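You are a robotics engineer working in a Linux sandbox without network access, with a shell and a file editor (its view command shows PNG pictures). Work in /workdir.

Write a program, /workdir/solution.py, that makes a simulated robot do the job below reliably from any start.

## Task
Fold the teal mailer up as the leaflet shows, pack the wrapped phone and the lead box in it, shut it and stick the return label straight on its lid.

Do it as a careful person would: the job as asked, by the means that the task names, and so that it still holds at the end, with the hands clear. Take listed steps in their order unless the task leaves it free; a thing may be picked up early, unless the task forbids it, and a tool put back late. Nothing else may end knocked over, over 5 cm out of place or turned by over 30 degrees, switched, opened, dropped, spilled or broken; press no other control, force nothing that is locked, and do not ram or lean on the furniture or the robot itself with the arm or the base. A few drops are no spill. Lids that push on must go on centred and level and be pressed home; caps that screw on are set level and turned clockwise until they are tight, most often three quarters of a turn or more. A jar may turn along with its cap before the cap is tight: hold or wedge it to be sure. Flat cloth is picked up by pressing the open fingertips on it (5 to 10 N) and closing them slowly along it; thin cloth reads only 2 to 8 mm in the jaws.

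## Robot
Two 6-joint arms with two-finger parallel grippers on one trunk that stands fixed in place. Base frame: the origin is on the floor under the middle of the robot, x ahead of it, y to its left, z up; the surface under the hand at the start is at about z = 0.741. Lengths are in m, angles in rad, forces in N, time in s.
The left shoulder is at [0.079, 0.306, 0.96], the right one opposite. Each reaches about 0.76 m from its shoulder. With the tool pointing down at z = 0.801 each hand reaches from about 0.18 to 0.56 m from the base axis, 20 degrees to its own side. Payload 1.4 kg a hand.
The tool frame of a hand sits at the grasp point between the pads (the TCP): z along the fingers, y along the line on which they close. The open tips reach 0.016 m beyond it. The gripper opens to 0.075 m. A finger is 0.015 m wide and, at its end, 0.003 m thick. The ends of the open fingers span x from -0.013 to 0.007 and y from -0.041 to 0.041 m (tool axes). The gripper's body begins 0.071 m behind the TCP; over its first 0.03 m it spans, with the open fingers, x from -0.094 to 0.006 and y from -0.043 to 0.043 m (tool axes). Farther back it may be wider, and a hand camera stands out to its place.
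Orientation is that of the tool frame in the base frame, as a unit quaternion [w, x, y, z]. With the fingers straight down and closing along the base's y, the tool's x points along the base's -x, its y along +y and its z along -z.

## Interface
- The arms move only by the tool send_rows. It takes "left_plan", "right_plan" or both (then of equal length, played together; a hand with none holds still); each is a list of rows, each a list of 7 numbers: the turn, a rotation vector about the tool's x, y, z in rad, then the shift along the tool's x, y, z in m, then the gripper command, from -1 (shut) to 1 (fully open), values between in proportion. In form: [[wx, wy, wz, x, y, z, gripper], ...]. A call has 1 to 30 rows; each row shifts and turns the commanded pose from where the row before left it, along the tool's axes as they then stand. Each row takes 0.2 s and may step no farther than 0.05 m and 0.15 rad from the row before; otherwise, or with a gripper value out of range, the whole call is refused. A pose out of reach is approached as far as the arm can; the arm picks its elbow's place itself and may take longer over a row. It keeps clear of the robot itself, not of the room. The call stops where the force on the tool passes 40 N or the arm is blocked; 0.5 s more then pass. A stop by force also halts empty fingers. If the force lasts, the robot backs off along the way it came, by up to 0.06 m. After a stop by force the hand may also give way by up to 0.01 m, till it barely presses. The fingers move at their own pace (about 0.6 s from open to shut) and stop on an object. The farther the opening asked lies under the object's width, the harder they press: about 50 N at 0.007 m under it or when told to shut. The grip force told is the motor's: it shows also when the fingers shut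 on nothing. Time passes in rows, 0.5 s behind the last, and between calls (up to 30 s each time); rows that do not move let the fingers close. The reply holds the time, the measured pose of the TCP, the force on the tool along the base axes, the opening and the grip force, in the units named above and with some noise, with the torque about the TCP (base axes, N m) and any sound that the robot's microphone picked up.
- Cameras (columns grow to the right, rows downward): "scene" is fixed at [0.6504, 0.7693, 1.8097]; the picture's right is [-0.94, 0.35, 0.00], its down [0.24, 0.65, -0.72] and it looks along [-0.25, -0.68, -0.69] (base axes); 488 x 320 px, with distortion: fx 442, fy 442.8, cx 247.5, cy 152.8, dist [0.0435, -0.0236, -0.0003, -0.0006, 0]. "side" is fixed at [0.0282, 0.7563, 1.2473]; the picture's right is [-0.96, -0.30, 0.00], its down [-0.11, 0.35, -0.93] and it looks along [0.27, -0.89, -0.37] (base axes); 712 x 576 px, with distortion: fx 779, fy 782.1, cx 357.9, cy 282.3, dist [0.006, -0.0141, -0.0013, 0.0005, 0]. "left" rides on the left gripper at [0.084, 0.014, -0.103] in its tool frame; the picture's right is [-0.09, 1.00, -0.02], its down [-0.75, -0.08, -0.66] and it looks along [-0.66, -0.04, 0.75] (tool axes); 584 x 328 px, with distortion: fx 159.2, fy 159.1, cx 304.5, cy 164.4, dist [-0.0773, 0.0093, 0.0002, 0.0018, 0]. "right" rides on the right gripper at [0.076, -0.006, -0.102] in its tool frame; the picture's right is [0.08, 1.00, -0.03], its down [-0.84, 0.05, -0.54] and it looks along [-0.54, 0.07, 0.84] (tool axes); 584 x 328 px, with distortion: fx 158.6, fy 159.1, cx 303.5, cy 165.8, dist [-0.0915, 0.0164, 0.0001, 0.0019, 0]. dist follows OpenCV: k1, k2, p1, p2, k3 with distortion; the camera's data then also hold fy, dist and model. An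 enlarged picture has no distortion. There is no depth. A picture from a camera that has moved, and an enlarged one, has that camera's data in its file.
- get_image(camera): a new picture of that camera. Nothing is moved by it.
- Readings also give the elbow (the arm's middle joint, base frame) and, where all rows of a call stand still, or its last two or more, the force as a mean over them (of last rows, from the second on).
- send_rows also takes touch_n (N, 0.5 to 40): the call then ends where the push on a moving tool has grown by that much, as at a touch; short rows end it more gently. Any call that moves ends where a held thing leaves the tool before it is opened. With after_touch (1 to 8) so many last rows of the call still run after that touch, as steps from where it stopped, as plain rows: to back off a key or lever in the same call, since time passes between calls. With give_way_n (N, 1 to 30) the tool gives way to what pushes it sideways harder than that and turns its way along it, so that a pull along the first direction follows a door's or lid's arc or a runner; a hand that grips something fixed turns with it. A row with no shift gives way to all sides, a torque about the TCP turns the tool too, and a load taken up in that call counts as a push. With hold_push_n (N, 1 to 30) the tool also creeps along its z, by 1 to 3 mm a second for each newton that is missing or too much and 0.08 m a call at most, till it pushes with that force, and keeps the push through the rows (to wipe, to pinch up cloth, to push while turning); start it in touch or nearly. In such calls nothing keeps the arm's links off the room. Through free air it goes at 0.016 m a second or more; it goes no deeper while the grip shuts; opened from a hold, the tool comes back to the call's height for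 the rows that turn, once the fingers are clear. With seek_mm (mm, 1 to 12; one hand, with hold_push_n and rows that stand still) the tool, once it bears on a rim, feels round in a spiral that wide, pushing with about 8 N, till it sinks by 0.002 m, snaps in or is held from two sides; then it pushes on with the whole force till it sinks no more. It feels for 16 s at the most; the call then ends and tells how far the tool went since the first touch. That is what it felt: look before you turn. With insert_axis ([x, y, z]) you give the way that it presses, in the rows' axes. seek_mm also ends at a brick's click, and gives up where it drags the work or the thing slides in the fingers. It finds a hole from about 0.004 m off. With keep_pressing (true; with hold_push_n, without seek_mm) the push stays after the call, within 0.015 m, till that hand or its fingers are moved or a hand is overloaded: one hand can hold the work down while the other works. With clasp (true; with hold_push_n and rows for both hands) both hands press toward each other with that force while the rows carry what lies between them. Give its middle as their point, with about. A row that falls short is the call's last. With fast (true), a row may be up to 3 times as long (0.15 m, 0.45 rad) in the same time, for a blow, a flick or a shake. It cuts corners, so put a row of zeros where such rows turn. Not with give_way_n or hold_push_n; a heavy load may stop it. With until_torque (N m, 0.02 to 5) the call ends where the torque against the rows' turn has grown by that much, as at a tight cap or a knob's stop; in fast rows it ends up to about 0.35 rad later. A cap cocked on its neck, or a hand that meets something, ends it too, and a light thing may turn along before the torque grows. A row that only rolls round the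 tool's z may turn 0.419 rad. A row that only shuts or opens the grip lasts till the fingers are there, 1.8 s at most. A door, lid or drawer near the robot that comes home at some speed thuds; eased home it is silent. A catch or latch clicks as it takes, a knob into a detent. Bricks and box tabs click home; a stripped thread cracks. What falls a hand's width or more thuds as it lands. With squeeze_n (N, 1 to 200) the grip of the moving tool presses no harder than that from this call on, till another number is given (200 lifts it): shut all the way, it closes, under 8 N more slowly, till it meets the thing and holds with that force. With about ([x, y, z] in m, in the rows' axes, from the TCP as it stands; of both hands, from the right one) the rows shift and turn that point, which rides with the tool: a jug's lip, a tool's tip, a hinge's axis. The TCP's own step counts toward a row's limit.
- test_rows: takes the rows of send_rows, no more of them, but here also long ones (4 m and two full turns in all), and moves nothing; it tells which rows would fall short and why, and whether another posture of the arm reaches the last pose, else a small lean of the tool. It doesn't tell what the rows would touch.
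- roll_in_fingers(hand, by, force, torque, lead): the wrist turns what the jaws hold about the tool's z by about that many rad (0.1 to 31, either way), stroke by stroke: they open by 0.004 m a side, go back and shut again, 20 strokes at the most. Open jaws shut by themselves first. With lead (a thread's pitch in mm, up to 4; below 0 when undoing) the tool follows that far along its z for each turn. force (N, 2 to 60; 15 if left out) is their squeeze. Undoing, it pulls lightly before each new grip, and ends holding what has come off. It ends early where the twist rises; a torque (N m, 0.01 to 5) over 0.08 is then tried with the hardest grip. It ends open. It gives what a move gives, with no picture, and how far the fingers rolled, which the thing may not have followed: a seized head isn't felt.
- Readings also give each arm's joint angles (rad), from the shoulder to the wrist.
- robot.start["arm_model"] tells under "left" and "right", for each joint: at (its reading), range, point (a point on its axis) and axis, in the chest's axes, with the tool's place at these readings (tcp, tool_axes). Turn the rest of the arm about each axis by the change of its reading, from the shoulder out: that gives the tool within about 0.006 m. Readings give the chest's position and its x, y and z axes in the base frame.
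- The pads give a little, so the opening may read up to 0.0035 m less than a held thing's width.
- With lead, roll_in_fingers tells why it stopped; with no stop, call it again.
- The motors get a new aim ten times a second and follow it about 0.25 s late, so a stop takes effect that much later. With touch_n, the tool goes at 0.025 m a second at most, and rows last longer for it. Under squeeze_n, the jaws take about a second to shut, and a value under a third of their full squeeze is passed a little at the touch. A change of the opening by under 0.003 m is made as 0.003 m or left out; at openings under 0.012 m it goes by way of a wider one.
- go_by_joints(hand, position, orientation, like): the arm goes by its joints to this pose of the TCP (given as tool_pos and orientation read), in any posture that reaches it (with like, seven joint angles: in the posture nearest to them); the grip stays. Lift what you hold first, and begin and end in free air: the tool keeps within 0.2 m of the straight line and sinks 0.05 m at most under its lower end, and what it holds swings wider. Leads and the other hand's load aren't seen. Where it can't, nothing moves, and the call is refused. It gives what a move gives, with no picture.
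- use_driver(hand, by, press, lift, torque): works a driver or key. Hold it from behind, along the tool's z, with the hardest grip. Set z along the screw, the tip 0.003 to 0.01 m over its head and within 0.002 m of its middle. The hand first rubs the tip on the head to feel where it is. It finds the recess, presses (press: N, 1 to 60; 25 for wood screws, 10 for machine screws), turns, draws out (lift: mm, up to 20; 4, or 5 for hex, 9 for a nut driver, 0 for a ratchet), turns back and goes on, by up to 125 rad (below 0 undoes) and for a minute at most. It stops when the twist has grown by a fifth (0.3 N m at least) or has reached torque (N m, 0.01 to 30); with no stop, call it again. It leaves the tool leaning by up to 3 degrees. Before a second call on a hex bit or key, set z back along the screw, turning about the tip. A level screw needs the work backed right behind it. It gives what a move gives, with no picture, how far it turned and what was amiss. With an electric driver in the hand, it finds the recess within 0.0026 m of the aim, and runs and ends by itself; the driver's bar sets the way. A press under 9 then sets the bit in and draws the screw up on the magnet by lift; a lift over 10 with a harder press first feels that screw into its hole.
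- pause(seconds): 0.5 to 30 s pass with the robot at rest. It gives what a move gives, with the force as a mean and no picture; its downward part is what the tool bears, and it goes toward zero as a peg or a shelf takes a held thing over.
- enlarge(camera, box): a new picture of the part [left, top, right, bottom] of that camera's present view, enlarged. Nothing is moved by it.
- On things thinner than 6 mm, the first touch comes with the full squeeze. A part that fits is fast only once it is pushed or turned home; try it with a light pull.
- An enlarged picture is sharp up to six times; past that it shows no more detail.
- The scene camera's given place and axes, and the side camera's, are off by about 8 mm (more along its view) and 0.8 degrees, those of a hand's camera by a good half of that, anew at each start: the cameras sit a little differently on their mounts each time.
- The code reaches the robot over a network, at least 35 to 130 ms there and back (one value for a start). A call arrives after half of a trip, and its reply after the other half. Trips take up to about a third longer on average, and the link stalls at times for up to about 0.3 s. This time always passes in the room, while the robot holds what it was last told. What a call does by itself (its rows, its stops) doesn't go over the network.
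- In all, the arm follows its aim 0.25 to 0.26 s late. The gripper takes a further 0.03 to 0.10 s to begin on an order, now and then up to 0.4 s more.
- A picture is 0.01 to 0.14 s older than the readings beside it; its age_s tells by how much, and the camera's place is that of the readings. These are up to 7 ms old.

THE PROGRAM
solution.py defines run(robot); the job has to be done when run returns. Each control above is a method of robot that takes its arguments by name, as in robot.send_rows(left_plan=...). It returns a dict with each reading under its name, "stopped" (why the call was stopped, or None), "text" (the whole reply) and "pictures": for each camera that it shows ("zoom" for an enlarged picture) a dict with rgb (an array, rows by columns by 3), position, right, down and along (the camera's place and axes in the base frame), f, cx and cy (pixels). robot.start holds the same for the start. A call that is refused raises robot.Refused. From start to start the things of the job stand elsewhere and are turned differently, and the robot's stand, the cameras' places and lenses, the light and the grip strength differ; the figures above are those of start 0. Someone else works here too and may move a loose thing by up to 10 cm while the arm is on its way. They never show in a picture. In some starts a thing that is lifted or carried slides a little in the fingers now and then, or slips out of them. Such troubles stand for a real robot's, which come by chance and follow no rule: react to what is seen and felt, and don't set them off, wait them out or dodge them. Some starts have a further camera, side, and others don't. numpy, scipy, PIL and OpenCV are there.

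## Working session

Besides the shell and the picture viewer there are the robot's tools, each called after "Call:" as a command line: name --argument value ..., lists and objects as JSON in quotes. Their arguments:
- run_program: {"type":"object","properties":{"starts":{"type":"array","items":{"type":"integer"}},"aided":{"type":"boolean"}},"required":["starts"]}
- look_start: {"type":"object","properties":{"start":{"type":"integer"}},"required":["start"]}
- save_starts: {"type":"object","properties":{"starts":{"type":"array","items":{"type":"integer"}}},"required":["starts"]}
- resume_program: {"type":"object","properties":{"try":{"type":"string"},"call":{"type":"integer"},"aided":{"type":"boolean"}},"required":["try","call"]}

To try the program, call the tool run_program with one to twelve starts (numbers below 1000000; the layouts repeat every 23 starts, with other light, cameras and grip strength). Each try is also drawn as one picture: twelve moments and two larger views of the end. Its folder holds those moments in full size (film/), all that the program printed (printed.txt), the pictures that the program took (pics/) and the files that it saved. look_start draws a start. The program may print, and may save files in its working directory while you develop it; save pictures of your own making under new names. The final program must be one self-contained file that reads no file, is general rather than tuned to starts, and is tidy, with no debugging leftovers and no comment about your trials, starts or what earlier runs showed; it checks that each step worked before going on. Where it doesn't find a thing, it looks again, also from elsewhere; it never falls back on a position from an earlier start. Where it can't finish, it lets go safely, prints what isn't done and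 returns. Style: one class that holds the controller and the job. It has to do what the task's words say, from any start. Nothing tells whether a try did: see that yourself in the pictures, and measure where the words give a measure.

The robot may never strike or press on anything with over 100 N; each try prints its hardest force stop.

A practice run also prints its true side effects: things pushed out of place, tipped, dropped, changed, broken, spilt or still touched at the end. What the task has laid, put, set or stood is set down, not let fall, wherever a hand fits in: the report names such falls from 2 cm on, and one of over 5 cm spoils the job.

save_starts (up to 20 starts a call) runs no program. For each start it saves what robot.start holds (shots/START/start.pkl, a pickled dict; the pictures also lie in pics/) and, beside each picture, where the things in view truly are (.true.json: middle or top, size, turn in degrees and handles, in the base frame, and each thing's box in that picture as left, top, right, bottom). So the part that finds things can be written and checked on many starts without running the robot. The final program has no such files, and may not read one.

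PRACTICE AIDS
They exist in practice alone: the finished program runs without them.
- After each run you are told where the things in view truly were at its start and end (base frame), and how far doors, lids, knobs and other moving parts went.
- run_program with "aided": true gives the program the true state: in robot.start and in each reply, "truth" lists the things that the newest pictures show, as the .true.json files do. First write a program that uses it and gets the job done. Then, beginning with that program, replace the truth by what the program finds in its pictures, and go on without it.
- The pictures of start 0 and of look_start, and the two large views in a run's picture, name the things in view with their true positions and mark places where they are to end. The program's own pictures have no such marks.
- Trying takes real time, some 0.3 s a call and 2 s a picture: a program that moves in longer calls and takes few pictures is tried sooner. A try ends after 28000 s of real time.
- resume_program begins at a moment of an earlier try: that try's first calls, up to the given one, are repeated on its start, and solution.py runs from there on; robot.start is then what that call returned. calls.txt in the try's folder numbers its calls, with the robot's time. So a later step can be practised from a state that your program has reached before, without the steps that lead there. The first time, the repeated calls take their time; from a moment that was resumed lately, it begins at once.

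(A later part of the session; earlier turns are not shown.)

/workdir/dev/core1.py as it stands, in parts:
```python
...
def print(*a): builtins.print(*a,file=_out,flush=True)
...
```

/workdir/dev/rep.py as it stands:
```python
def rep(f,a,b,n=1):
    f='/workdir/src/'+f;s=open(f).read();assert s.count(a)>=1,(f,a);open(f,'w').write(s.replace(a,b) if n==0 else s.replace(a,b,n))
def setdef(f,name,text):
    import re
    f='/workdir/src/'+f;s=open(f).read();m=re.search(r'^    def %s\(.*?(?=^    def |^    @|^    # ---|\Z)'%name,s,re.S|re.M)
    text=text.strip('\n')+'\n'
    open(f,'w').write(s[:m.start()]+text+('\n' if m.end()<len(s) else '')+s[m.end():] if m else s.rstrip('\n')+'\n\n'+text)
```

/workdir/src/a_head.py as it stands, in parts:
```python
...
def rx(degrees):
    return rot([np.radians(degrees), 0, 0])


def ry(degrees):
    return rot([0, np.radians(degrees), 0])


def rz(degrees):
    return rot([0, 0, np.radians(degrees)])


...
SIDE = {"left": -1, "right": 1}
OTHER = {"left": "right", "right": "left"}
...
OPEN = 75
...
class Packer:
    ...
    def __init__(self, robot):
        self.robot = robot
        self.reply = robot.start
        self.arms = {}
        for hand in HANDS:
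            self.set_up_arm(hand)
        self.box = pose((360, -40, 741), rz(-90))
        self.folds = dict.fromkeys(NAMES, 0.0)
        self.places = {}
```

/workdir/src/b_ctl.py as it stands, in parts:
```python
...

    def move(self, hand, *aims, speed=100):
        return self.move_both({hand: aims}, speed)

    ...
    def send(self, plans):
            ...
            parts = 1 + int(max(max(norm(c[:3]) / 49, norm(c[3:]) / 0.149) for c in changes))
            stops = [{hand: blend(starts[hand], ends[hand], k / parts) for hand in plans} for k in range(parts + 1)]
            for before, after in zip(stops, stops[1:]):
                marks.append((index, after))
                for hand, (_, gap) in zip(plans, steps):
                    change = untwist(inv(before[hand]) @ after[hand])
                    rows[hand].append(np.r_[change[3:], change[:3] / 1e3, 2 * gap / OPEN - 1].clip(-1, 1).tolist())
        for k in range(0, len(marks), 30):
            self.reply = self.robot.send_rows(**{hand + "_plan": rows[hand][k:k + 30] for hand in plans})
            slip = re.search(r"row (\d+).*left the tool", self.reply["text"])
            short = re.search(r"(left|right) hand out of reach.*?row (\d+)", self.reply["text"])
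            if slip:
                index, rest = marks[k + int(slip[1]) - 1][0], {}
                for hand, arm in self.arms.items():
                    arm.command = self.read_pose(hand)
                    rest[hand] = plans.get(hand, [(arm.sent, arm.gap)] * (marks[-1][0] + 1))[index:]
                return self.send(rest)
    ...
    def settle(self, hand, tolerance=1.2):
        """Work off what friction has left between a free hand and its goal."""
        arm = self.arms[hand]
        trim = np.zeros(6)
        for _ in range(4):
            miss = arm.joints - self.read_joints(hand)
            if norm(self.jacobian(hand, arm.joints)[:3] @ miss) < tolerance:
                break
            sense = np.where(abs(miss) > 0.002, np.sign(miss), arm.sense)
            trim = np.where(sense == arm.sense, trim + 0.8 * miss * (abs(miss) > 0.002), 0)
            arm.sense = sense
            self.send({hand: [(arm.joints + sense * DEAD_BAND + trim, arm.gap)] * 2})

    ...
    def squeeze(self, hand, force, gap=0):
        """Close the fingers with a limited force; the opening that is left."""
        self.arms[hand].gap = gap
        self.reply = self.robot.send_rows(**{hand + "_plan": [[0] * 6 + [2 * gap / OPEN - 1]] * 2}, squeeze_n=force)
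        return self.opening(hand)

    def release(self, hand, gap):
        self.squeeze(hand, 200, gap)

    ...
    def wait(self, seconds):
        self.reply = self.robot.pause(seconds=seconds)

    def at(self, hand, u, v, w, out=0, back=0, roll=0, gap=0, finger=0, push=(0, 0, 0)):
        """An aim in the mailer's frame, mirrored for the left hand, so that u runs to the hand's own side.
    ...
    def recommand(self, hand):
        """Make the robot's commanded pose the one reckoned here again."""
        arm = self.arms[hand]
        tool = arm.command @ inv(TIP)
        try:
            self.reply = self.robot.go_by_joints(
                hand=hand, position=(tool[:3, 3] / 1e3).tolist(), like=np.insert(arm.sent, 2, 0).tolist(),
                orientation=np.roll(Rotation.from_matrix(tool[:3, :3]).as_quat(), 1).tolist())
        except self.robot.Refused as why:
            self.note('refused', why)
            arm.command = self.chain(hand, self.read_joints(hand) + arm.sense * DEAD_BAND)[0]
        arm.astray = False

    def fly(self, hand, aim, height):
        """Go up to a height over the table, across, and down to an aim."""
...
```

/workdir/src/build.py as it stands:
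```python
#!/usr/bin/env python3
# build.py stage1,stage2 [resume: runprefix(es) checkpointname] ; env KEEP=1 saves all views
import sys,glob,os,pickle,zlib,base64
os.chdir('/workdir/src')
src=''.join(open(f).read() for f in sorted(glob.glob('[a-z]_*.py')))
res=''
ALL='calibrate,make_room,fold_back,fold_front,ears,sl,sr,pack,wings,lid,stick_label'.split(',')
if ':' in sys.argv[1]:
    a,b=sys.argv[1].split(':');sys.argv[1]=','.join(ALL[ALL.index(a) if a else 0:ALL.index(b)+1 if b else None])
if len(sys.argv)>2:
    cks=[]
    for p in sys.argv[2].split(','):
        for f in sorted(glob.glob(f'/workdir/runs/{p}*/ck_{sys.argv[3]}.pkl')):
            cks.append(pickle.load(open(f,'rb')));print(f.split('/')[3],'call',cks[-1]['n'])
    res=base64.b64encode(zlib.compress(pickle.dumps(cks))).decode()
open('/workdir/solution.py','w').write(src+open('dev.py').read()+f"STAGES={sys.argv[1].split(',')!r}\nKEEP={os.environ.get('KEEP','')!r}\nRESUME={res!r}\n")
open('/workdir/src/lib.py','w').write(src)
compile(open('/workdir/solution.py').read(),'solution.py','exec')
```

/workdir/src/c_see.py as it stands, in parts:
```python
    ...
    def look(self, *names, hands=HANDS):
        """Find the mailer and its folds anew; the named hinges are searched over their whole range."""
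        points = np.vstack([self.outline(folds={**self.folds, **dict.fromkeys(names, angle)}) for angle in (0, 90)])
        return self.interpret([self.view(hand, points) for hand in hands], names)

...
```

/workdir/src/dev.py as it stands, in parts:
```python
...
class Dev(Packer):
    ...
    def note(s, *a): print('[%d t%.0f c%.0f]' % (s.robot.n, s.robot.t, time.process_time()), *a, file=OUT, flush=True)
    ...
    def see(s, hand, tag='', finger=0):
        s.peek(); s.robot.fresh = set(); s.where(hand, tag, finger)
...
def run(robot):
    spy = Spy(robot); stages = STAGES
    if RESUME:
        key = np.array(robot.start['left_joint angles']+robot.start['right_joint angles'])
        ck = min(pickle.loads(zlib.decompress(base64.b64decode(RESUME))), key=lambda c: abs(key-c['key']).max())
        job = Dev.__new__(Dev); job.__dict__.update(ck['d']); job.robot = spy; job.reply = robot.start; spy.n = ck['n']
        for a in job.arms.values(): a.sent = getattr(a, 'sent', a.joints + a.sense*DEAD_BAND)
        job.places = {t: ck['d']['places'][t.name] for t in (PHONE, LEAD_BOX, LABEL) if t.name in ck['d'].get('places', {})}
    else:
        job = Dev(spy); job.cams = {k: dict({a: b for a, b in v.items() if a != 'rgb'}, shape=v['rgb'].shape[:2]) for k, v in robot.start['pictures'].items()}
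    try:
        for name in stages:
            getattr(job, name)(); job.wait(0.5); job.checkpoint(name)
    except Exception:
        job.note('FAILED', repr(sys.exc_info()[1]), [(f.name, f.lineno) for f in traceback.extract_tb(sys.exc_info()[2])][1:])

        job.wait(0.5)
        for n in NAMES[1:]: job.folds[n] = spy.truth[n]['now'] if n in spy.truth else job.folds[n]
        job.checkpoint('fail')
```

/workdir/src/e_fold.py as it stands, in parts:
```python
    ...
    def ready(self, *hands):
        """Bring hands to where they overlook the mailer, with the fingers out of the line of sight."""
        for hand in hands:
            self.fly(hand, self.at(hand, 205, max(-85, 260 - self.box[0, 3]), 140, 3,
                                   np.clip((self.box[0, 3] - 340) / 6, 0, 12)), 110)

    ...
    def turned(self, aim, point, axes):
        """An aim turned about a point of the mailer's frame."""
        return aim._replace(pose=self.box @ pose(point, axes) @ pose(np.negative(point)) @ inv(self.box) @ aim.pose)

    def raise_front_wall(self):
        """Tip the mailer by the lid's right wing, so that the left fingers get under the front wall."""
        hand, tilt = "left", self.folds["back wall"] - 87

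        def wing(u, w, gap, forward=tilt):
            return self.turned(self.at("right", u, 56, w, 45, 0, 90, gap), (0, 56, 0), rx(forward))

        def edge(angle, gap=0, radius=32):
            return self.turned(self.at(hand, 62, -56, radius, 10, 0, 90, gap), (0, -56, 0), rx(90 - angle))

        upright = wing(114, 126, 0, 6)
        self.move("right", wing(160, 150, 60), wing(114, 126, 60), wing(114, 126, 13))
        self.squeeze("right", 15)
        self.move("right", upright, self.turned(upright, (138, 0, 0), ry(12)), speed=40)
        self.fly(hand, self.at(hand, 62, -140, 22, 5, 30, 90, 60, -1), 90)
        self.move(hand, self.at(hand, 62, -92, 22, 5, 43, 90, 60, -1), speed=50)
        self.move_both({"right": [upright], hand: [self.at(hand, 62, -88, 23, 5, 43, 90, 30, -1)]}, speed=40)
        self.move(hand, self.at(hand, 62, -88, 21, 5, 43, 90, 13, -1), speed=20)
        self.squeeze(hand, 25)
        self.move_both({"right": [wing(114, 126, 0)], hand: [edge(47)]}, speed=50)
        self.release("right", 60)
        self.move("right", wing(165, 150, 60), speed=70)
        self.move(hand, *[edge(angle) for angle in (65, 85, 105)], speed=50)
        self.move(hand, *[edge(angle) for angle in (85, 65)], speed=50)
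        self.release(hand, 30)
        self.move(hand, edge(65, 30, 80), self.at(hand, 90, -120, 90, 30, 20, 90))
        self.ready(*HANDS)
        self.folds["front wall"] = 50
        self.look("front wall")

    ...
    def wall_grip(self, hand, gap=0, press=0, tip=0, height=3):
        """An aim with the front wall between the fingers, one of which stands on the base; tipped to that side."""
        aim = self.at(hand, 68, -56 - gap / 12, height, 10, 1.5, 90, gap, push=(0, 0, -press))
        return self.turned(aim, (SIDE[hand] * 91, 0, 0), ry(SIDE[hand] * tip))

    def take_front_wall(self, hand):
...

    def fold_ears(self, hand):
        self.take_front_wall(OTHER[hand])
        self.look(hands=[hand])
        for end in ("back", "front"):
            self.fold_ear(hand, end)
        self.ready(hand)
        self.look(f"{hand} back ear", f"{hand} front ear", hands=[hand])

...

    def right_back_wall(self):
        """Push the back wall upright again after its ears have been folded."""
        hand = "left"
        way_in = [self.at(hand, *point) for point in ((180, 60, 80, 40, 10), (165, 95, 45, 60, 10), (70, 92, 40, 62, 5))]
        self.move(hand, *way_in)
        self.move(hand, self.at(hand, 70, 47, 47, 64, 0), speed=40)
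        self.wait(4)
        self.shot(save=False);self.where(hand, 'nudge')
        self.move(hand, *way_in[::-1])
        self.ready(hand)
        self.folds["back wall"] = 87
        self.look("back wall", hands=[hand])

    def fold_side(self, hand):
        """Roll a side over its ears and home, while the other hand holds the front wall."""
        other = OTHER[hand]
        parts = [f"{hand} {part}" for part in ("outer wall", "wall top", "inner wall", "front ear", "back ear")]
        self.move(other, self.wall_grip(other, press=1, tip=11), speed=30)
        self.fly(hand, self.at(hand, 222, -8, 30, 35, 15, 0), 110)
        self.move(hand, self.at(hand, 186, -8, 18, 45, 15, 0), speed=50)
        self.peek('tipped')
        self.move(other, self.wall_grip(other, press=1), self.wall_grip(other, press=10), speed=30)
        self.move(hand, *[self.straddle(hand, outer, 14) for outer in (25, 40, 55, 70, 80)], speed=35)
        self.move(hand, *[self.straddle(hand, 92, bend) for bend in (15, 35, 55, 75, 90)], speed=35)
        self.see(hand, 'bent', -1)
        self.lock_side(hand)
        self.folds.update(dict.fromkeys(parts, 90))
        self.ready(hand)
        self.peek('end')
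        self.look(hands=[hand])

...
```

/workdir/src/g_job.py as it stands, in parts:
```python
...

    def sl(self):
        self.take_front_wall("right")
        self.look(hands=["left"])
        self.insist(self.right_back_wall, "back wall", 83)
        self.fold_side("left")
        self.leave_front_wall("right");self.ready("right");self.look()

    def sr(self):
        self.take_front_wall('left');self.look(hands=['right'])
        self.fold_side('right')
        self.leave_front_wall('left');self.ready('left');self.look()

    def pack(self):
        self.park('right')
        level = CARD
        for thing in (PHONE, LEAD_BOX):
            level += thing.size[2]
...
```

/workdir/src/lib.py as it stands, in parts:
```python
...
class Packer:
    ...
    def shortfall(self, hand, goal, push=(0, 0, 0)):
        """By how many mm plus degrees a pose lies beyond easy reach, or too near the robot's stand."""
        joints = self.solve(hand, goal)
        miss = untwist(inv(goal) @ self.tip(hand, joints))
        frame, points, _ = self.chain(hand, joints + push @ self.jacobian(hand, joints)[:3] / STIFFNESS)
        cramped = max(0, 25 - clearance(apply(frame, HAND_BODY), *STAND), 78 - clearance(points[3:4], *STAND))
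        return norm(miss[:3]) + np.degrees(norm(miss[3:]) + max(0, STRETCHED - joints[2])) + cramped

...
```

```bash
cd /workdir; dev/S '088_start[05]' fold_front zzz . 170; dev/S '088_start12' fold_front zzz . 170; dev/S '088_start20' fold_front zzz . 170; cd src; ./build.py ears 088 fold_front
```

```text
# 088_start0
[269] look 252 0.65 [432.  64.] -91.6 fw=87(89) bw=80(80)
[274] over 148 l (58.4,33.8,10.1) miss (5,-3,-4) F (3,-3,2) gap 0.0 fw=89 bw=68 lfe=-4 lbe=131 lW=72 rfe=-4
[280] over 148 l (59.0,-30.4,10.4) miss (1,-1,-2) F (1,3,-2) gap 0.0 fw=88 bw=62 lfe=157 lbe=75 rfe=-4
[285] look 213 0.55 [435.  62.] -93.3 fw=87(88) bw=62(62) lfe=87(90) lbe=84
[292] look 493 0.60 [434.  62.] -92.7 fw=84 bw=62 lbe=84(75)
[300] look 224 0.57 [432.  61.] -93.4 fw=88(89) bw=63(63) lbe=84(75) lW=21(39)
[305] over 148 r (55.2,38.7,17.4) miss (1,-3,-2) F (4,-2,1) gap 0.0 fw=89 bw=69 lfe=90 lbe=75 rfe=-4 rbe=152
[312] over 148 r (57.0,-30.0,11.4) miss (0,0,-1) F (0,2,-1) gap 0.0 fw=89 bw=69 lfe=90 lbe=75 rfe=151 rbe=88
[317] look 220 0.51 [431.  60.] -93.3 fw=88(89) bw=69(69) lbe=84(75) lW=21(39) rfe=83(87) rbe=87
[324] look 539 0.62 [431.  62.] -93.3 fw=83 bw=69 lbe=84(75) lW=21(39)
[335] look 223 0.52 [430.  62.] -93.5 fw=87(88) bw=69(69)
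[339] nudge l (73.0,53.1,43.8) miss (3,6,-3) F (-0,7,-1) gap 0.0 fw=92 bw=92 lfe=90 lbe=75 lW=39 rfe=87 rbe=88
[343] look 208 0.49 [428.  64.] -92.1 fw=87(89) bw=84(84)
[350] tipped (5,-0,16) yaw 0 tilt 10 lbe=75 row=10
[357]  (7,1,0) yaw -1 lbe=97 lW=39 low=90 lwt=56 liw=35
[357] bent l (43.8,-6.2,64.6) miss (-2,2,5) F (0,-0,4) gap 55.0 
[363]  (7,2,0) yaw -1 bw=76 lbe=89 low=90 lwt=35 liw=114
[363] 155 l (61.2,-6.2,30.9) miss (-8,2,8) F (2,-7,11) gap 25.2 
[371]  (7,2,0) yaw -1 lbe=90 lW=39 low=90 lwt=54 liw=122
[371] pinch l (84.3,-4.2,27.3) miss (-7,-0,1) F (-1,-2,2) gap 7.7 
[374]  (7,2,0) yaw -1 bw=80 lbe=90 low=90 lwt=58 liw=121
[374] down l (82.9,-5.7,10.5) miss (-8,-6,-8) F (-2,-0,9) gap 7.4 
[383] end (6,1,0) yaw -1 lwt=30 liw=71
[384] look 131 0.31 [431.  62.] -92.9 err [2. 4.] 0.1 fw=86(88) bw=81(82) lwt=90(30) liw=90(71)
[391] look 409 0.48 [429.  59.] -92.4 fw=82 bw=81 lW=21(39) low=90(51) lwt=90(30) liw=90(71)
[400] look 187 0.43 [429.  79.] -92.4 fw=87(89) bw=82(81) lbe=90(80) lW=21(39) low=90(51) lwt=90(24) liw=90(71)
[405] tipped (-13,2,15) yaw -1 tilt 9 lbe=80 low=50 lwt=24 liw=71
[412]  (-18,2,0) yaw 0 lbe=80 low=50 lwt=24 liw=71
[412] bent r (47.3,-10.2,56.7) miss (1,-2,-3) F (2,-2,1) gap 55.2 
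[419]  (-17,2,0) yaw 0 lbe=80 low=50 lwt=24 liw=71 rfe=67
[419] 155 r (67.8,-13.1,18.8) miss (-0,-5,-4) F (1,-2,2) gap 27.1 
[426]  (-6,3,0) yaw 0 lbe=80 low=50 lwt=24 liw=71 rfe=90
[426] pinch r (80.9,-6.5,25.6) miss (-10,-2,-0) F (0,-2,1) gap 1.9 
[431]  (-6,3,0) yaw 0 lbe=80 low=50 lwt=24 liw=71 rfe=90
[431] down r (80.9,-7.5,12.2) miss (-10,-7,-6) F (-1,-2,11) gap 2.4 
[440] end (-6,3,0) yaw 0 lbe=80 lW=39 low=50 lwt=24 liw=71
[441] look 119 0.29 [433.  88.] -92.2 fw=86(88) bw=84(81) lbe=90(80) lW=21(39) low=90(50) lwt=90(24) liw=90(71)
[448] look 315 0.37 [430.  89.] -92.1 err [-1.  4.] -0.1 fw=83 bw=80 lbe=90(80) lW=21(39) low=90(50) lwt=90(24) liw=90(71) row=90(0) rwt=90(1) riw=90(1)
[461] grasp wrapped phone [  0.    0.  -12.    0.    3.1   0. ] 57.8
[468] True
[468] things retu (357,-405) 153 err (0,0) 0 wrap (430,93) 87 err (1,-1) 0 lead (302,384) -91 err (1,4) -1
[470] packed (3,6,0) yaw -2 wp(-4,-0,9) lbe=78 lW=39 low=46 lwt=31 liw=71
[479] grasp lead box [  0.    0.  -15.    0.    3.1   0. ] 44.900000000000006
[487] True
[487] things retu (357,-405) 153 err (0,0) 0 wrap (430,93) 87 err (1,-1) 0 lead (428,93) 90 err (0,-1) 1
[489] packed (3,6,0) yaw -2 lb(-4,-2,27) lbe=78 lW=39 low=46 liw=71
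[495] look 266 0.31 [438.  88.] -94.1 fw=80 bw=80 lW=21(39) low=90(46) lwt=90(31) liw=90(71) row=90(0) rwt=90(1) riw=90(1)
[508]  (6,2,0) yaw -4 l=7 low=45 lwt=33 liw=81
[508] wing l (58.6,46.7,105.8) miss (5,6,-5) F (1,-2,-0) gap 12.7 
[519] look 273 0.32 [441.  85.] -97.7 fw=82 bw=82 l=4 lW=33(31) low=90(45) lwt=90(31) liw=90(71) rfe=90(82) row=90(0) rwt=90(1) riw=90(1)
[534]  (7,-0,0) yaw -2 lW=6 lwt=31 liw=73 rfe=82
[534] wing l (55.9,43.9,108.1) miss (2,4,-3) F (0,-2,0) gap 13.2 
[545] look 257 0.30 [442.  81.] -100.1 fw=82 bw=82 l=4 lW=21(20) low=90(42) lwt=90(31) liw=90(71) rfe=90(75) row=90(0) rwt=90(1) riw=90(1)
[560]  (5,-1,2) yaw -2 tilt 1 lW=10 low=42 lwt=30 liw=71 rfe=75
[560] wing l (62.9,46.5,109.8) miss (9,6,-1) F (2,-5,-1) gap 12.5 
[571] look 259 0.31 [439.  81.] -101.5 fw=84 bw=82 l=4 lW=21(20) low=90(42) lwt=90(30) liw=90(71) rfe=90(75) row=90(1) rwt=90(1) riw=90(1)
[571] FAILED Unfinished('the left lid wing does not stay folded') [('wings', 1526), ('insist', 1472)]
# 088_start5
[259] look 268 0.67 [451.  99.] -91.0 fw=91(88) bw=81(80)
[264] over 148 l (51.8,39.2,17.1) miss (-0,-1,3) F (1,-3,0) gap 0.0 fw=88 bw=63 lbe=147 lW=36
[270] over 148 l (58.1,-29.9,7.7) miss (0,-2,-3) F (1,1,-2) gap 0.0 fw=88 bw=63 lfe=150 lbe=84
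[275] look 259 0.60 [450.  98.] -91.5 fw=91(88) bw=62(63) lfe=84(86) lbe=84
[282] look 590 0.71 [450.  97.] -91.3 fw=82 bw=61 lW=19(36)
[292] look 246 0.62 [444.  96.] -91.4 fw=88(89) bw=63(64) lW=19(36)
[297] over 148 r (57.0,38.9,15.7) miss (2,-2,-4) F (3,-3,1) gap 0.0 fw=89 bw=71 lfe=86 lbe=84 rbe=149
[304] over 148 r (58.1,-30.0,9.4) miss (3,2,-2) F (0,4,-2) gap 0.0 fw=89 lfe=86 lbe=84 rfe=149 rbe=86
[309] look 233 0.54 [445.  99.] -91.2 fw=88(89) bw=70(71) lW=19(36) rfe=83(86) rbe=86
[316] look 560 0.65 [445.  99.] -91.5 fw=82 bw=70 lW=19(36)
[327] look 239 0.56 [448.  99.] -92.3 fw=87(88) bw=70(71)
[331] nudge l (72.1,52.3,45.0) miss (2,5,-2) F (1,7,-2) gap 0.0 fw=92 bw=92 lfe=86 lbe=84 lW=36 rfe=86 rbe=86
[335] look 227 0.53 [446.  99.] -91.7 fw=87(88) bw=84(85)
[342] tipped (3,1,18) yaw -0 tilt 11 row=11
[349]  (6,5,1) yaw -1 lfe=90 lbe=96 lW=60 low=90 lwt=46 liw=44
[349] bent l (42.8,-4.4,65.2) miss (-3,4,5) F (0,-0,4) gap 55.4 
[356]  (6,5,0) yaw -1 lfe=90 lbe=90 lW=60 low=90 lwt=23 liw=112
[356] 155 l (57.2,-2.6,38.6) miss (-10,6,15) F (3,-9,14) gap 29.6 
[363]  (6,6,0) yaw -2 lfe=90 lbe=90 lW=60 low=90 lwt=26 liw=111
[363] pinch l (75.0,0.7,40.4) miss (-16,5,14) F (-0,-7,9) gap 26.1 
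[368]  (6,6,0) yaw -2 lfe=90 lbe=89 lW=60 low=90 lwt=26 liw=109
[368] again l (74.5,4.3,42.1) miss (-17,8,16) F (2,-6,10) gap 27.0 
[374]  (6,6,0) yaw -2 lfe=90 lbe=89 lW=60 low=90 lwt=27 liw=112
[374] again l (75.4,4.2,41.1) miss (-16,8,15) F (1,-7,8) gap 25.5 
[379]  (6,5,0) yaw -2 lfe=90 lbe=89 lW=60 low=90 lwt=32 liw=113
[379] again l (77.9,5.1,41.7) miss (-13,9,16) F (0,-7,9) gap 20.6 
[385]  (6,5,0) yaw -2 lfe=90 lbe=90 lW=60 low=90 lwt=43 liw=123
[385] again l (81.4,5.2,41.3) miss (-10,9,15) F (1,-5,9) gap 11.9 
[390]  (6,5,0) yaw -2 lfe=90 lbe=90 lW=60 low=90 lwt=54 liw=123
[390] again l (83.6,5.2,39.4) miss (-7,9,13) F (1,-6,8) gap 6.1 
[395]  (6,6,0) yaw -2 lfe=90 lbe=90 lW=60 low=90 lwt=59 liw=120
[395] down l (83.3,5.4,31.4) miss (-8,5,13) F (-1,-9,24) gap 6.1 
[404] end (6,6,1) yaw -2 lfe=86 lwt=31
[405] look 134 0.32 [453.  94.] -93.3 fw=90(88) bw=81(82) lwt=90(31)
[412] look 401 0.47 [452.  91.] -92.4 fw=81 bw=81 lW=19(59) low=90(52) lwt=90(31) liw=90(72)
[423] look 210 0.49 [449.  95.] -91.3 fw=88(89) bw=79(79) lW=19(57) low=90(42) lwt=90(32) liw=90(73)
[430] tipped (-3,0,19) yaw -1 tilt 11 lfe=86 lbe=84 low=42 lwt=32 liw=73
[437]  (-5,0,0) yaw 0 lfe=86 lbe=84 low=42 lwt=32 liw=73 rfe=90 rbe=96 row=90 rwt=66 riw=24
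[437] bent r (41.5,-4.2,65.7) miss (-5,4,6) F (2,-2,2) gap 55.7 
[444]  (-5,0,1) yaw 0 lfe=86 lbe=84 low=41 lwt=32 liw=73 rfe=90 rbe=89 row=89 rwt=54 riw=104
[444] 155 r (60.4,-9.8,21.6) miss (-8,-2,-2) F (2,-2,1) gap 27.3 
[451]  (-3,-1,1) yaw 0 lfe=86 lbe=84 low=40 lwt=32 liw=73 rfe=90 rbe=90 row=90 rwt=59 riw=121
[451] pinch r (83.8,-9.0,19.3) miss (-7,-5,-7) F (0,-1,0) gap 6.1 
[456]  (-3,-1,0) yaw 0 lfe=86 lbe=84 low=40 lwt=32 liw=74 rfe=90 rbe=90 row=90 rwt=60 riw=120
[456] down r (83.4,-10.4,4.4) miss (-8,-10,-14) F (-1,-3,10) gap 6.4 
[465] end (-3,-1,1) yaw 0 lfe=86 lbe=84 lW=44 low=40 lwt=32 liw=74 rfe=86 rwt=32 riw=72
[466] look 128 0.31 [450. 100.] -90.9 fw=87(88) bw=87(82) lW=19(44) low=90(40) lwt=90(32) liw=90(74) rwt=90(32) riw=90(72)
[473] look 291 0.34 [448. 100.] -90.5 fw=82 bw=82 lW=19(44) low=90(40) lwt=90(32) liw=90(74) row=90(51) rwt=90(32) riw=90(72)
[485] grasp wrapped phone [  0.    0.  -12.    3.1   0.    0. ] 57.7
[493] True
[493] things retu (560,-253) 151 err (2,-1) 0 wrap (447,102) 91 err (-2,1) -0 lead (412,420) -90 err (-2,3) 1
[497] packed (183,-116,0) yaw 53 wp(-0,0,8) lbe=84 lW=49 low=41 lwt=32 liw=74 rbe=86
[507] grasp lead box [  0.    0.  -15.    3.1   0.    0. ] 42.3
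[514] True
[514] things retu (560,-253) 151 err (2,-1) 0 wrap (447,102) 91 err (-2,1) -0 lead (445,102) 90 err (-1,-0) -2
[518] packed (187,-120,0) yaw 54 lb(-2,-3,26) lbe=84 lW=49 low=41 lwt=32 liw=74 rbe=86
[524] look 19 0.09 [327. -43.] -55.9 err [ 0. 43.] -19.9 fw=82(83) bw=77(81) lW=19(49) row=90(51) rwt=90(32) riw=90(71)
[538]  (-7,3,35) yaw 43 tilt 38 fw=38 bw=72 lfe=86 lbe=84 lW=49 rfe=86 rbe=86 row=51 rwt=32 riw=71
[538] wing l (56.8,39.3,108.6) miss (3,-1,-2) F (2,-2,0) gap 12.5 
[549] look 243 0.35 [321. -44.] -6.2 err [ -2. -14.] -0.2 fw=65(59) bw=70(75) l=2(-1) lW=52(49) low=90(42) lwt=90(31) liw=90(72)
  !! call 559 t859 ['left_plan']  left hand short: row 13 (row 13: the arm would meet the robot's body; short by 0.015 m and 0.035 rad)
  !! call 560 t860 ['left_plan']  left hand short: row 2 (row 2: the arm would meet the robot's body; short by 0.01 m and 0.017 rad)
  !! call 561 t861 ['left_plan']  left hand short: row 1 (row 1: the arm would meet the robot's body; short by 0.013 m and 0.017 rad)
  !! call 562 t862 ['left_plan']  left hand short: row 1 (row 1: the arm would meet the robot's body; short by 0.008 m and 0.017 rad)
[567]  (29,25,1) yaw -25 fw=92 lbe=83 low=42 lwt=31 liw=71 rbe=85 row=45 rwt=33 riw=71
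[567] wing l (53.9,1.2,109.0) miss (0,-39,-2) F (0,-5,-0) gap 12.8 
  !! call 569 t875 ['left_plan']  left hand short: row 13 (row 13: the arm would meet the robot's body; short by 0.003 m and 0.017 rad)
  !! call 570 t876 ['left_plan']  left hand short: row 1 (row 1: the arm would meet the robot's body; short by 0.021 m and 0.122 rad)
  !! call 571 t877 ['left_plan']  left hand short: row 1 (row 1: the arm would meet the robot's body; short by 0.013 m and 0.052 rad)
[575] astray left True [ 25.4 -34.9  -0.4]
[575] refused it found no way there; nothing moved
  !! call 576 t883 ['left_plan']  left hand short: row 1 (row 1: the arm would meet the robot's body; short by 0.044 m and 0.087 rad)
  !! call 577 t885 ['left_plan']  left hand short: row 1 (row 1: the arm would meet the robot's body; short by 0.004 m and 0.07 rad)
  !! call 578 t886 ['left_plan']  left hand short: row 1 (row 1: the arm would meet the robot's body; short by 0.008 m and 0.105 rad)
  !! call 579 t887 ['left_plan']  left hand short: row 1 (row 1: the arm would meet the robot's body; short by 0.008 m and 0.105 rad)
  !! call 580 t889 ['left_plan']  left hand short: row 1 (row 1: the arm would meet the robot's body; short by 0.009 m and 0.105 rad)
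  !! call 581 t890 ['left_plan']  left hand short: row 1 (row 1: the arm would meet the robot's body; short by 0.009 m and 0.105 rad)
  !! call 582 t892 ['left_plan']  left hand short: row 1 (row 1: the arm would meet the robot's body; short by 0.008 m and 0.105 rad)
  !! call 583 t893 ['left_plan']  left hand short: row 1 (row 1: the arm would meet the robot's body; short by 0.008 m and 0.105 rad)
  !! call 584 t894 ['left_plan']  left hand short: row 1 (row 1: the arm would meet the robot's body; short by 0.007 m and 0.105 rad)
  !! call 585 t894 ['left_plan']  left hand short: row 1 (row 1: the arm would meet the robot's body; short by 0.008 m and 0.105 rad)
  !! call 586 t896 ['left_plan']  left hand short: row 1 (row 1: the arm would meet the robot's body; short by 0.007 m and 0.105 rad)
  !! call 587 t897 ['left_plan']  left hand short: row 1 (row 1: the arm would meet the robot's body; short by 0.01 m and 0.105 rad)
  !! call 588 t898 ['left_plan']  left hand short: row 1 (row 1: the arm would meet the robot's body; short by 0.005 m and 0.105 rad)
[593] look 231 0.30 [357. -21.] -31.9 fw=75(76) bw=79 l=-6 lW=54 low=90(42) lwt=90(31) liw=90(71) row=90(45) rwt=90(33) riw=90(71)
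  !! call 596 t913 ['right_plan'] STOP stopped in row 2 (right hand): the force on the tool passed its limit at 48 N (the readings are from after the stop)
[596] FAILED RuntimeError('force stop') [('wings', 1526), ('insist', 1469), ('fold_wing', 1299), ('take_front_wall', 1212), ('settle', 491), ('send', 460), ('g', 1563)]
# 088_start12
[320] look 275 0.73 [432.  57.] -92.5 fw=88(89) bw=81(80)
[325] over 148 l (57.6,35.7,12.8) miss (4,-2,-1) F (3,-3,1) gap 0.0 fw=89 bw=65 lfe=-11 lbe=141 lW=73 rfe=-11
[331] over 148 l (58.2,-30.0,10.2) miss (0,-1,-2) F (1,3,-2) gap 0.0 fw=89 bw=63 lfe=147 lbe=80 rfe=-11
[336] look 261 0.63 [432.  54.] -93.1 fw=88(89) bw=62(63) lfe=83(84) lbe=81
[343] look 475 0.59 [431.  55.] -93.1 fw=90 bw=61 lW=19(40)
[352] look 252 0.64 [436.  55.] -92.9 fw=87(88) bw=62(63) lW=19(40)
[357] over 148 r (53.5,39.5,19.6) miss (-1,-2,-1) F (2,-3,1) gap 0.0 fw=88 bw=66 lfe=84 lbe=80 rfe=-11 rbe=150
[364] over 148 r (56.3,-29.5,12.1) miss (-0,1,-0) F (0,3,-2) gap 0.0 fw=88 bw=66 lfe=84 lbe=80 rfe=147 rbe=87
[369] look 245 0.57 [435.  56.] -92.8 fw=87(88) bw=65(66) lW=19(40) rfe=83(84) rbe=86
[376] look 590 0.69 [433.  56.] -92.9 fw=86 bw=65 lW=19(40)
[385] look 254 0.59 [433.  56.] -92.5 fw=88(88) bw=65(66)
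[389] nudge l (73.1,52.5,41.9) miss (3,6,-5) F (1,7,-2) gap 0.0 fw=92 bw=92 lfe=84 lbe=80 lW=40 rfe=84 rbe=87
[393] look 239 0.56 [430.  57.] -91.0 fw=88(89) bw=84(84)
[400] tipped (3,0,17) yaw 0 tilt 11 row=11
[407]  (7,1,0) yaw 0 lfe=90 lbe=96 lW=58 low=90 lwt=44 liw=49
[407] bent l (42.8,-2.9,65.3) miss (-3,6,5) F (1,1,4) gap 55.6 
[414]  (7,3,0) yaw -1 lfe=92 lbe=90 lW=58 low=90 lwt=23 liw=112
[414] 155 l (55.1,-0.6,40.2) miss (-12,8,16) F (4,-9,16) gap 29.1 
[421]  (8,3,0) yaw -1 lfe=90 lbe=90 lW=58 low=90 lwt=28 liw=111
[421] pinch l (72.4,3.3,39.9) miss (-19,7,14) F (-1,-8,12) gap 25.6 
[426]  (8,3,0) yaw -1 lfe=90 lbe=89 lW=58 low=90 lwt=24 liw=108
[426] again l (72.5,5.4,43.4) miss (-19,9,17) F (2,-7,11) gap 28.1 
[432]  (8,3,0) yaw -1 lfe=90 lbe=89 lW=58 low=90 lwt=24 liw=111
[432] again l (72.4,6.0,43.7) miss (-19,10,18) F (1,-6,10) gap 26.5 
[437]  (8,3,0) yaw -1 lfe=90 lbe=89 lW=58 low=90 lwt=28 liw=112
[437] again l (75.2,6.4,45.0) miss (-16,10,19) F (2,-8,11) gap 20.8 
[443]  (8,3,0) yaw -1 lfe=90 lbe=90 lW=58 low=90 lwt=31 liw=117
[443] again l (76.5,7.0,45.4) miss (-15,11,19) F (1,-8,11) gap 17.0 
[448]  (8,3,0) yaw -1 lfe=90 lbe=90 lW=58 low=90 lwt=43 liw=121
[448] again l (79.8,6.4,44.8) miss (-11,10,19) F (2,-8,13) gap 9.9 
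[454]  (8,3,0) yaw -1 lfe=90 lbe=90 lW=58 low=90 lwt=52 liw=125
[454] again l (81.9,6.4,43.5) miss (-9,10,17) F (1,-5,10) gap 5.9 
[459]  (8,3,0) yaw -1 lfe=90 lbe=90 lW=58 low=90 lwt=56 liw=122
[459] down l (82.1,3.7,37.4) miss (-9,4,19) F (3,-13,28) gap 5.7 
[468] end (7,3,0) yaw -1 lfe=86 lwt=29
[469] look 147 0.35 [434.  50.] -92.3 fw=87(88) bw=81(81) lwt=90(29)
[476] look 405 0.48 [434.  51.] -91.9 fw=86 bw=82 lW=19(58) low=90(52) lwt=90(29) liw=90(74)
  !! call 480 t695 ['left_plan'] STOP stopped in row 2 (left hand): the force on the tool passed its limit at 40 N (the readings are from after the stop)
[480] FAILED RuntimeError('force stop') [('sr', 1511), ('take_front_wall', 1212), ('settle', 491), ('send', 460), ('g', 1563)]
# 088_start20
[287] look 256 0.67 [430. 101.] -92.4 fw=87(88) bw=79(78)
[292] over 148 l (52.3,40.1,17.0) miss (-1,1,3) F (1,-3,1) gap 0.0 fw=88 bw=63 lfe=-8 lbe=147 lW=37 rfe=-8
[298] over 148 l (58.0,-32.0,9.2) miss (0,-3,-3) F (2,3,-2) gap 0.0 fw=88 bw=63 lfe=155 lbe=84 rfe=-8
[303] look 242 0.58 [431.  99.] -93.1 fw=91(88) bw=61(63) lfe=88(89) lbe=84
[310] look 620 0.76 [431.  99.] -92.4 fw=85 bw=62 lW=22(37)
[320] look 255 0.65 [423.  98.] -92.0 fw=88(90) bw=62(63) lW=22(37)
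[325] over 148 r (55.2,41.3,17.8) miss (2,-2,-1) F (2,-3,1) gap 0.0 fw=90 bw=69 lfe=89 lbe=84 rfe=-8 rbe=154
[332] over 148 r (57.5,-30.6,11.2) miss (1,0,-1) F (0,2,0) gap 0.0 fw=90 bw=69 lfe=89 lbe=84 rfe=148 rbe=89
[337] look 245 0.57 [423.  99.] -92.1 fw=93(90) bw=68(69) lW=22(37) rfe=83(86) rbe=88
[344] look 510 0.59 [424. 100.] -92.8 fw=87 bw=68 lW=22(37)
[355] look 244 0.57 [422. 100.] -93.3 fw=88(89) bw=68(69)
[359] nudge l (69.7,54.0,44.2) miss (-0,7,-3) F (2,6,-2) gap 0.0 fw=92 bw=92 lfe=89 lbe=84 lW=37 rfe=86 rbe=89
[363] look 228 0.53 [421. 101.] -92.5 fw=87(89) bw=83(84)
[370] tipped (3,1,17) yaw 1 tilt 11 row=11
[377]  (6,3,0) yaw -0 lbe=96 lW=60 low=90 lwt=44 liw=50
[377] bent l (41.2,-5.4,63.2) miss (-5,3,3) F (1,-0,4) gap 55.4 
[384]  (5,4,0) yaw -1 lfe=93 lbe=90 lW=60 low=90 lwt=26 liw=114
[384] 155 l (57.1,-2.6,36.6) miss (-10,6,13) F (3,-8,16) gap 29.0 
[391]  (5,4,0) yaw -1 lbe=90 lW=60 low=90 lwt=28 liw=112
[391] pinch l (75.3,0.2,39.3) miss (-16,4,13) F (-1,-5,7) gap 26.2 
[396]  (5,4,0) yaw -1 lbe=89 lW=60 low=90 lwt=26 liw=110
[396] again l (74.3,3.3,40.7) miss (-17,7,15) F (2,-8,14) gap 28.6 
[402]  (5,4,0) yaw -1 lbe=89 lW=60 low=90 lwt=28 liw=112
[402] again l (75.3,2.6,38.5) miss (-16,7,12) F (0,-6,12) gap 27.1 
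[407]  (5,4,0) yaw -1 lbe=89 lW=60 low=90 lwt=33 liw=114
[407] again l (77.7,4.3,39.0) miss (-13,8,13) F (0,-8,11) gap 21.3 
[413]  (5,4,0) yaw -1 lbe=90 lW=60 low=90 lwt=49 liw=127
[413] again l (83.1,4.7,37.2) miss (-8,9,11) F (1,-5,8) gap 10.1 
[418]  (4,4,0) yaw -1 lbe=90 lW=60 low=90 lwt=55 liw=123
[418] again l (84.0,3.4,35.6) miss (-7,7,10) F (1,-6,10) gap 5.9 
[423]  (4,4,0) yaw -1 lbe=90 lW=60 low=90 lwt=60 liw=120
[423] down l (84.6,1.6,26.7) miss (-6,2,9) F (0,-11,25) gap 6.2 
[432] end (4,4,0) yaw -1 lwt=31
[433] look 138 0.33 [427.  97.] -93.6 fw=86(88) bw=82(82) lwt=90(31)
[440] look 493 0.58 [425.  96.] -93.4 fw=85 bw=82 lW=22(59) low=90(52) lwt=90(31) liw=90(73)
[451] look 232 0.54 [423.  98.] -93.7 fw=87(89) bw=80(79) lW=22(57) low=90(42) lwt=90(32) liw=90(73)
[458] tipped (-3,-1,17) yaw -0 tilt 11 lbe=84 low=42 lwt=32 liw=73
[465]  (-5,-1,0) yaw 1 lbe=84 low=42 lwt=32 liw=73 rfe=90 rbe=95 row=90 rwt=65 riw=22
[465] bent r (41.5,-4.5,66.6) miss (-4,4,6) F (2,-2,2) gap 55.9 
[472]  (-5,-1,0) yaw 1 lbe=84 low=42 lwt=32 liw=73 rfe=90 row=89 rwt=56 riw=100
[472] 155 r (61.3,-9.5,24.9) miss (-7,-1,2) F (3,-2,2) gap 26.6 
[479]  (-4,-1,0) yaw 1 lbe=84 low=40 lwt=32 liw=73 rfe=90 row=90 rwt=58 riw=122
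[479] pinch r (84.0,-7.0,23.1) miss (-7,-3,-3) F (0,-0,-1) gap 6.2 
[484]  (-4,-1,0) yaw 1 lbe=84 low=40 lwt=32 liw=73 rfe=90 row=90 rwt=60 riw=120
[484] down r (85.7,-8.3,7.5) miss (-5,-8,-10) F (-2,0,8) gap 6.6 
[493] end (-4,-1,0) yaw 1 lbe=84 lW=45 low=40 lwt=32 liw=73 rwt=32 riw=71
[494] look 146 0.35 [421. 102.] -93.4 fw=88(89) bw=82(82) lW=22(45) low=90(40) lwt=90(32) liw=90(73) rwt=90(32) riw=90(71)
[501] look 363 0.43 [421. 102.] -93.3 fw=85 bw=82 lW=22(45) low=90(40) lwt=90(32) liw=90(73) row=90(51) rwt=90(32) riw=90(71)
[512] grasp wrapped phone [  0.    0.  -12.    0.    3.1   0. ] 57.9
[522] True
[522] things retu (379,-324) 23 err (1,-0) 4 wrap (422,105) 86 err (-1,-0) 0 lead (302,416) 89 err (-1,3) -0
[524] packed (-0,3,0) yaw -2 wp(-3,2,9) lbe=84 lW=45 liw=72 rfe=86 row=51 riw=71
[535] grasp lead box [  0.    0.  -15.    0.    3.1   0. ] 46.199999999999996
[543] True
[543] things retu (379,-324) 23 err (1,-0) 4 wrap (422,105) 86 err (-1,-0) 0 lead (419,100) -92 err (-1,-0) -0
[545] packed (-0,3,0) yaw -2 lb(2,-0,28) lbe=84 lW=45 liw=72 rfe=86 riw=71
[551] look 341 0.40 [424. 103.] -94.8 fw=85 bw=82 lW=22(45) low=90(48) lwt=90(32) liw=90(72) row=90(51) rwt=90(32) riw=90(71)
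[567]  (5,-0,0) yaw -1 l=5 lbe=85 liw=76 rfe=86 row=42 rwt=31 riw=71
[567] wing l (56.7,45.6,108.4) miss (3,5,-2) F (-0,-3,0) gap 13.2 
[578] look 339 0.40 [422. 101.] -95.7 fw=83 bw=80 l=2 lW=40(41) low=90(44) lwt=90(32) liw=90(72) rfe=90(80) row=90(40) rwt=90(30) riw=90(67)
[591]  (5,4,0) yaw -2 lW=21 lwt=34 liw=79 rfe=85 row=40 rwt=30 riw=67
[591] wing l (62.7,48.2,108.7) miss (9,8,-2) F (-0,-2,0) gap 13.0 
[602] look 396 0.47 [426.  96.] -97.7 fw=85 bw=83 l=2 lW=40(40) low=90(46) lwt=90(32) liw=90(72) row=90(40) rwt=90(30) riw=90(67)
[617]  (8,5,0) yaw -3 lW=23 lwt=35 liw=82 rfe=85 row=41 rwt=30 riw=67
[617] wing l (58.2,46.4,108.4) miss (4,6,-2) F (-0,-3,0) gap 13.4 
[628] look 279 0.33 [429.  90.] -100.7 fw=84 bw=82 l=4 lW=41(40) low=90(46) lwt=90(32) liw=90(73) rfe=90(82) row=90(41) rwt=90(30) riw=90(66)
[628] FAILED Unfinished('the left lid wing does not stay folded') [('wings', 1526), ('insist', 1472)]
088_start0 call 262
088_start12 call 311
088_start20 call 277
088_start5 call 250
```

```bash
cd /workdir/src; python3 - <<'E'
from rep import *
rep('a_head.py','''        self.reply = robot.start
''','''        self.reply = robot.start
        self.clicks = 0
''')
rep('b_ctl.py','''    def move(self, hand, *aims, speed=100):''','''    def call(self, control, **arguments):
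        self.reply = getattr(self.robot, control)(**arguments)
        self.clicks += self.reply["text"].count("click")

    def move(self, hand, *aims, speed=100):''')
rep('b_ctl.py','self.reply = self.robot.send_rows(**{hand + "_plan": rows[hand][k:k + 30] for hand in plans})','self.call("send_rows", **{hand + "_plan": rows[hand][k:k + 30] for hand in plans})')
rep('b_ctl.py','self.reply = self.robot.send_rows(**{hand + "_plan": [[0] * 6 + [2 * gap / OPEN - 1]] * 2}, squeeze_n=force)','self.call("send_rows", **{hand + "_plan": [[0] * 6 + [2 * gap / OPEN - 1]] * 2}, squeeze_n=force)')
rep('b_ctl.py','self.reply = self.robot.pause(seconds=seconds)','self.call("pause", seconds=seconds)')
rep('b_ctl.py','''            self.reply = self.robot.go_by_joints(
                hand=hand, position=(tool[:3, 3] / 1e3).tolist(), like=np.insert(arm.sent, 2, 0).tolist(),
                orientation=np.roll(Rotation.from_matrix(tool[:3, :3]).as_quat(), 1).tolist())''','''            self.call("go_by_joints", hand=hand, like=np.insert(arm.sent, 2, 0).tolist(),
                      position=(tool[:3, 3] / 1e3).tolist(),
                      orientation=np.roll(Rotation.from_matrix(tool[:3, :3]).as_quat(), 1).tolist())''')
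rep('b_ctl.py','trim + 0.8 * miss * (abs(miss) > 0.002), 0)','trim + 0.8 * miss * (abs(miss) > 0.002), 0).clip(-0.02, 0.02)')
rep('dev.py',"spy.n = ck['n']","spy.n = ck['n']; job.clicks = 0")

rep('e_fold.py','''    def raise_front_wall(self):''','''    def on_wing(self, hand, u, w, gap, forward, fold=0):
        """An aim with a wing of the upright lid between the fingers, were the lid tilted forward and the wing folded."""
        aim = self.turned(self.at(hand, u, 56, w, 45, 0, 90, gap), (SIDE[hand] * 82.5, 56, 0), rz(-SIDE[hand] * fold))
        return self.turned(aim, (0, 56, 0), rx(forward))

    def raise_front_wall(self):''')
rep('e_fold.py','''            return self.turned(self.at("right", u, 56, w, 45, 0, 90, gap), (0, 56, 0), rx(forward))''','''            return self.on_wing("right", u, w, gap, forward)''')
rep('e_fold.py','''    def fold_ears(self, hand):''','''    def flatten_wing(self):
        """Bend the left wing back to where it is out of the way of the ear and the side."""
        hand, tilt, fold = "left", self.folds["back wall"] - 87, self.folds["left lid wing"]
        self.move(hand, self.on_wing(hand, 160, 150, 60, tilt), self.on_wing(hand, 114, 126, 60, tilt),
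                  self.on_wing(hand, 114, 126, 13, tilt, fold / 2))
        self.squeeze(hand, 15)
        self.move(hand, *[self.on_wing(hand, 114, 126, 0, 0, angle) for angle in (0, -18, -35)], speed=40)
        self.wait(2)
        self.see(hand, 'flat')
        self.move(hand, self.on_wing(hand, 114, 126, 0, 0), speed=40)
        self.release(hand, 60)
        self.move(hand, self.on_wing(hand, 165, 150, 60, 0), speed=70)
        self.ready(hand)
        self.folds["left lid wing"] = 0
        self.look("left lid wing", hands=[hand])

    def fold_ears(self, hand):''')
rep('e_fold.py','''        self.look(hands=[hand])
        for end in ("back", "front"):''','''        self.look(hands=[hand])
        if hand == "left":
            self.flatten_wing()
        for end in ("back", "front"):''')
setdef('e_fold.py','right_back_wall','''
    def side_grip(self, hand, press=0, tip=0, v=8, w=4, gap=0):
        """An aim with a side's two ears between the fingers, which stand on the card; tipped to that side."""
        aim = self.at(hand, 89, v, w, 0, 35, 0, gap, push=(0, 0, -press))
        return self.turned(aim, (SIDE[hand] * 91, 0, 0), ry(SIDE[hand] * tip))

    def take_side(self, hand):
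        """Stroke a side's ears down onto the base, which sets their walls upright, and hold them there."""
        self.fly(hand, self.side_grip(hand, v=15, w=70, gap=34), 100)
        self.move(hand, self.side_grip(hand, v=26, w=38, gap=34), self.side_grip(hand, v=26, w=38, gap=13), speed=50)
        self.settle(hand)
        self.squeeze(hand, 4)
        self.see(hand, 'ear')
        self.move(hand, self.side_grip(hand, v=10, w=25), self.side_grip(hand), self.side_grip(hand, 10), speed=20)
        self.squeeze(hand, 25)
        self.see(hand, 'held')
        self.folds.update({"front wall": 90, "back wall": 90})
''')
rep('e_fold.py','self.wall_grip(other, press=1, tip=11)','self.side_grip(other, 1, 11)')
rep('e_fold.py','self.wall_grip(other, press=1), self.wall_grip(other, press=10)','self.side_grip(other, 1), self.side_grip(other, 10)')
setdef('g_job.py','sl','''
    def sl(self):
        self.side("left")

    def side(self, hand):
        other = OTHER[hand]
        self.take_side(other)
        self.look(hands=[hand])
        self.fold_side(hand)
        self.note('clicks', self.clicks)
        self.move(other, self.arms[other].goal)
        self.release(other, 30)
        self.move(other, self.side_grip(other, v=-10, w=80, gap=30))
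        self.ready(other)
        self.look()
''')
setdef('g_job.py','sr','''
    def sr(self):
        self.side("right")
''')
E
./build.py ears:sr 088 fold_front; cd ..; dev/T <<'E'
j=dry('088_start0','fold_front',430,80,-92,fw=88,bw=80,lW=19)
j.take_front_wall('right');j.ready('left');print('flat');j.flatten_wing()
j=dry('088_start0','fold_front',430,80,-92,fw=84,bw=68,lfe=86,lbe=84,rfe=86,rbe=86)
j.ready('left','right');print('take');j.take_side('right');print('side');j.fold_side('left')
E
```

```text
088_start0 call 262
088_start12 call 311
088_start20 call 277
088_start5 call 250
  r [ 68 -56   3] f/b2 f/fw-9 
flat
  l [160  74 149] REACH4 
  l [114  66 126] f/lW4 
  l [114  56 126] f/lW2 
  l [112  66 126] REACH4 f/lW-5 
  l [108  74 126] REACH16 f/lW-3 
  l [114  56 126] f/lW2 
take
  r [89 26 38] f/rbe3 
  r [89 10 25] f/rfe-1 f/rbe-0 
  r [89  8  4] f/b1 f/rfe-9 f/rbe-2 f/row1 
side
  r [90  8  4] table32 f/b1 f/rfe-8 f/rbe-4 f/row1 
  r [89  8  4] f/b1 f/rfe-9 f/rbe-5 f/row1 
  l [71 -8 55] f/lfe2 
  l [71 -8 47] f/lfe3 
  l [91  0 18] f/lfe-8 f/lbe-0 
  l [91 -4 18] f/lfe-9 f/lbe4 
```

```bash
cd /workdir; dev/T <<'E'
for X,Y in((430,70),(452,100),(430,108)):
  j=dry('088_start0','fold_front',X,Y,-92,fw=88,bw=80,lW=19)
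  for fwd in (-7,0,10,18):
    print(X,Y,fwd,[round(j.shortfall('left',j.on_wing('left',114,126,0,fwd,a).pose)) for a in (10,0,-18,-35)],round(j.shortfall('left',j.on_wing('left',160,140,0,fwd,10).pose)))
E
```

```text
430 70 -7 [0, 0, 11, 22] 0
430 70 0 [0, 0, 3, 15] 0
430 70 10 [0, 0, 0, 11] 0
430 70 18 [0, 0, 0, 11] 0
452 100 -7 [0, 2, 18, 26] 0
452 100 0 [0, 0, 8, 20] 0
452 100 10 [0, 0, 2, 15] 0
452 100 18 [0, 0, 2, 15] 0
430 108 -7 [0, 0, 14, 24] 0
430 108 0 [0, 0, 6, 19] 0
430 108 10 [0, 0, 3, 16] 0
430 108 18 [0, 0, 3, 16] 0
```

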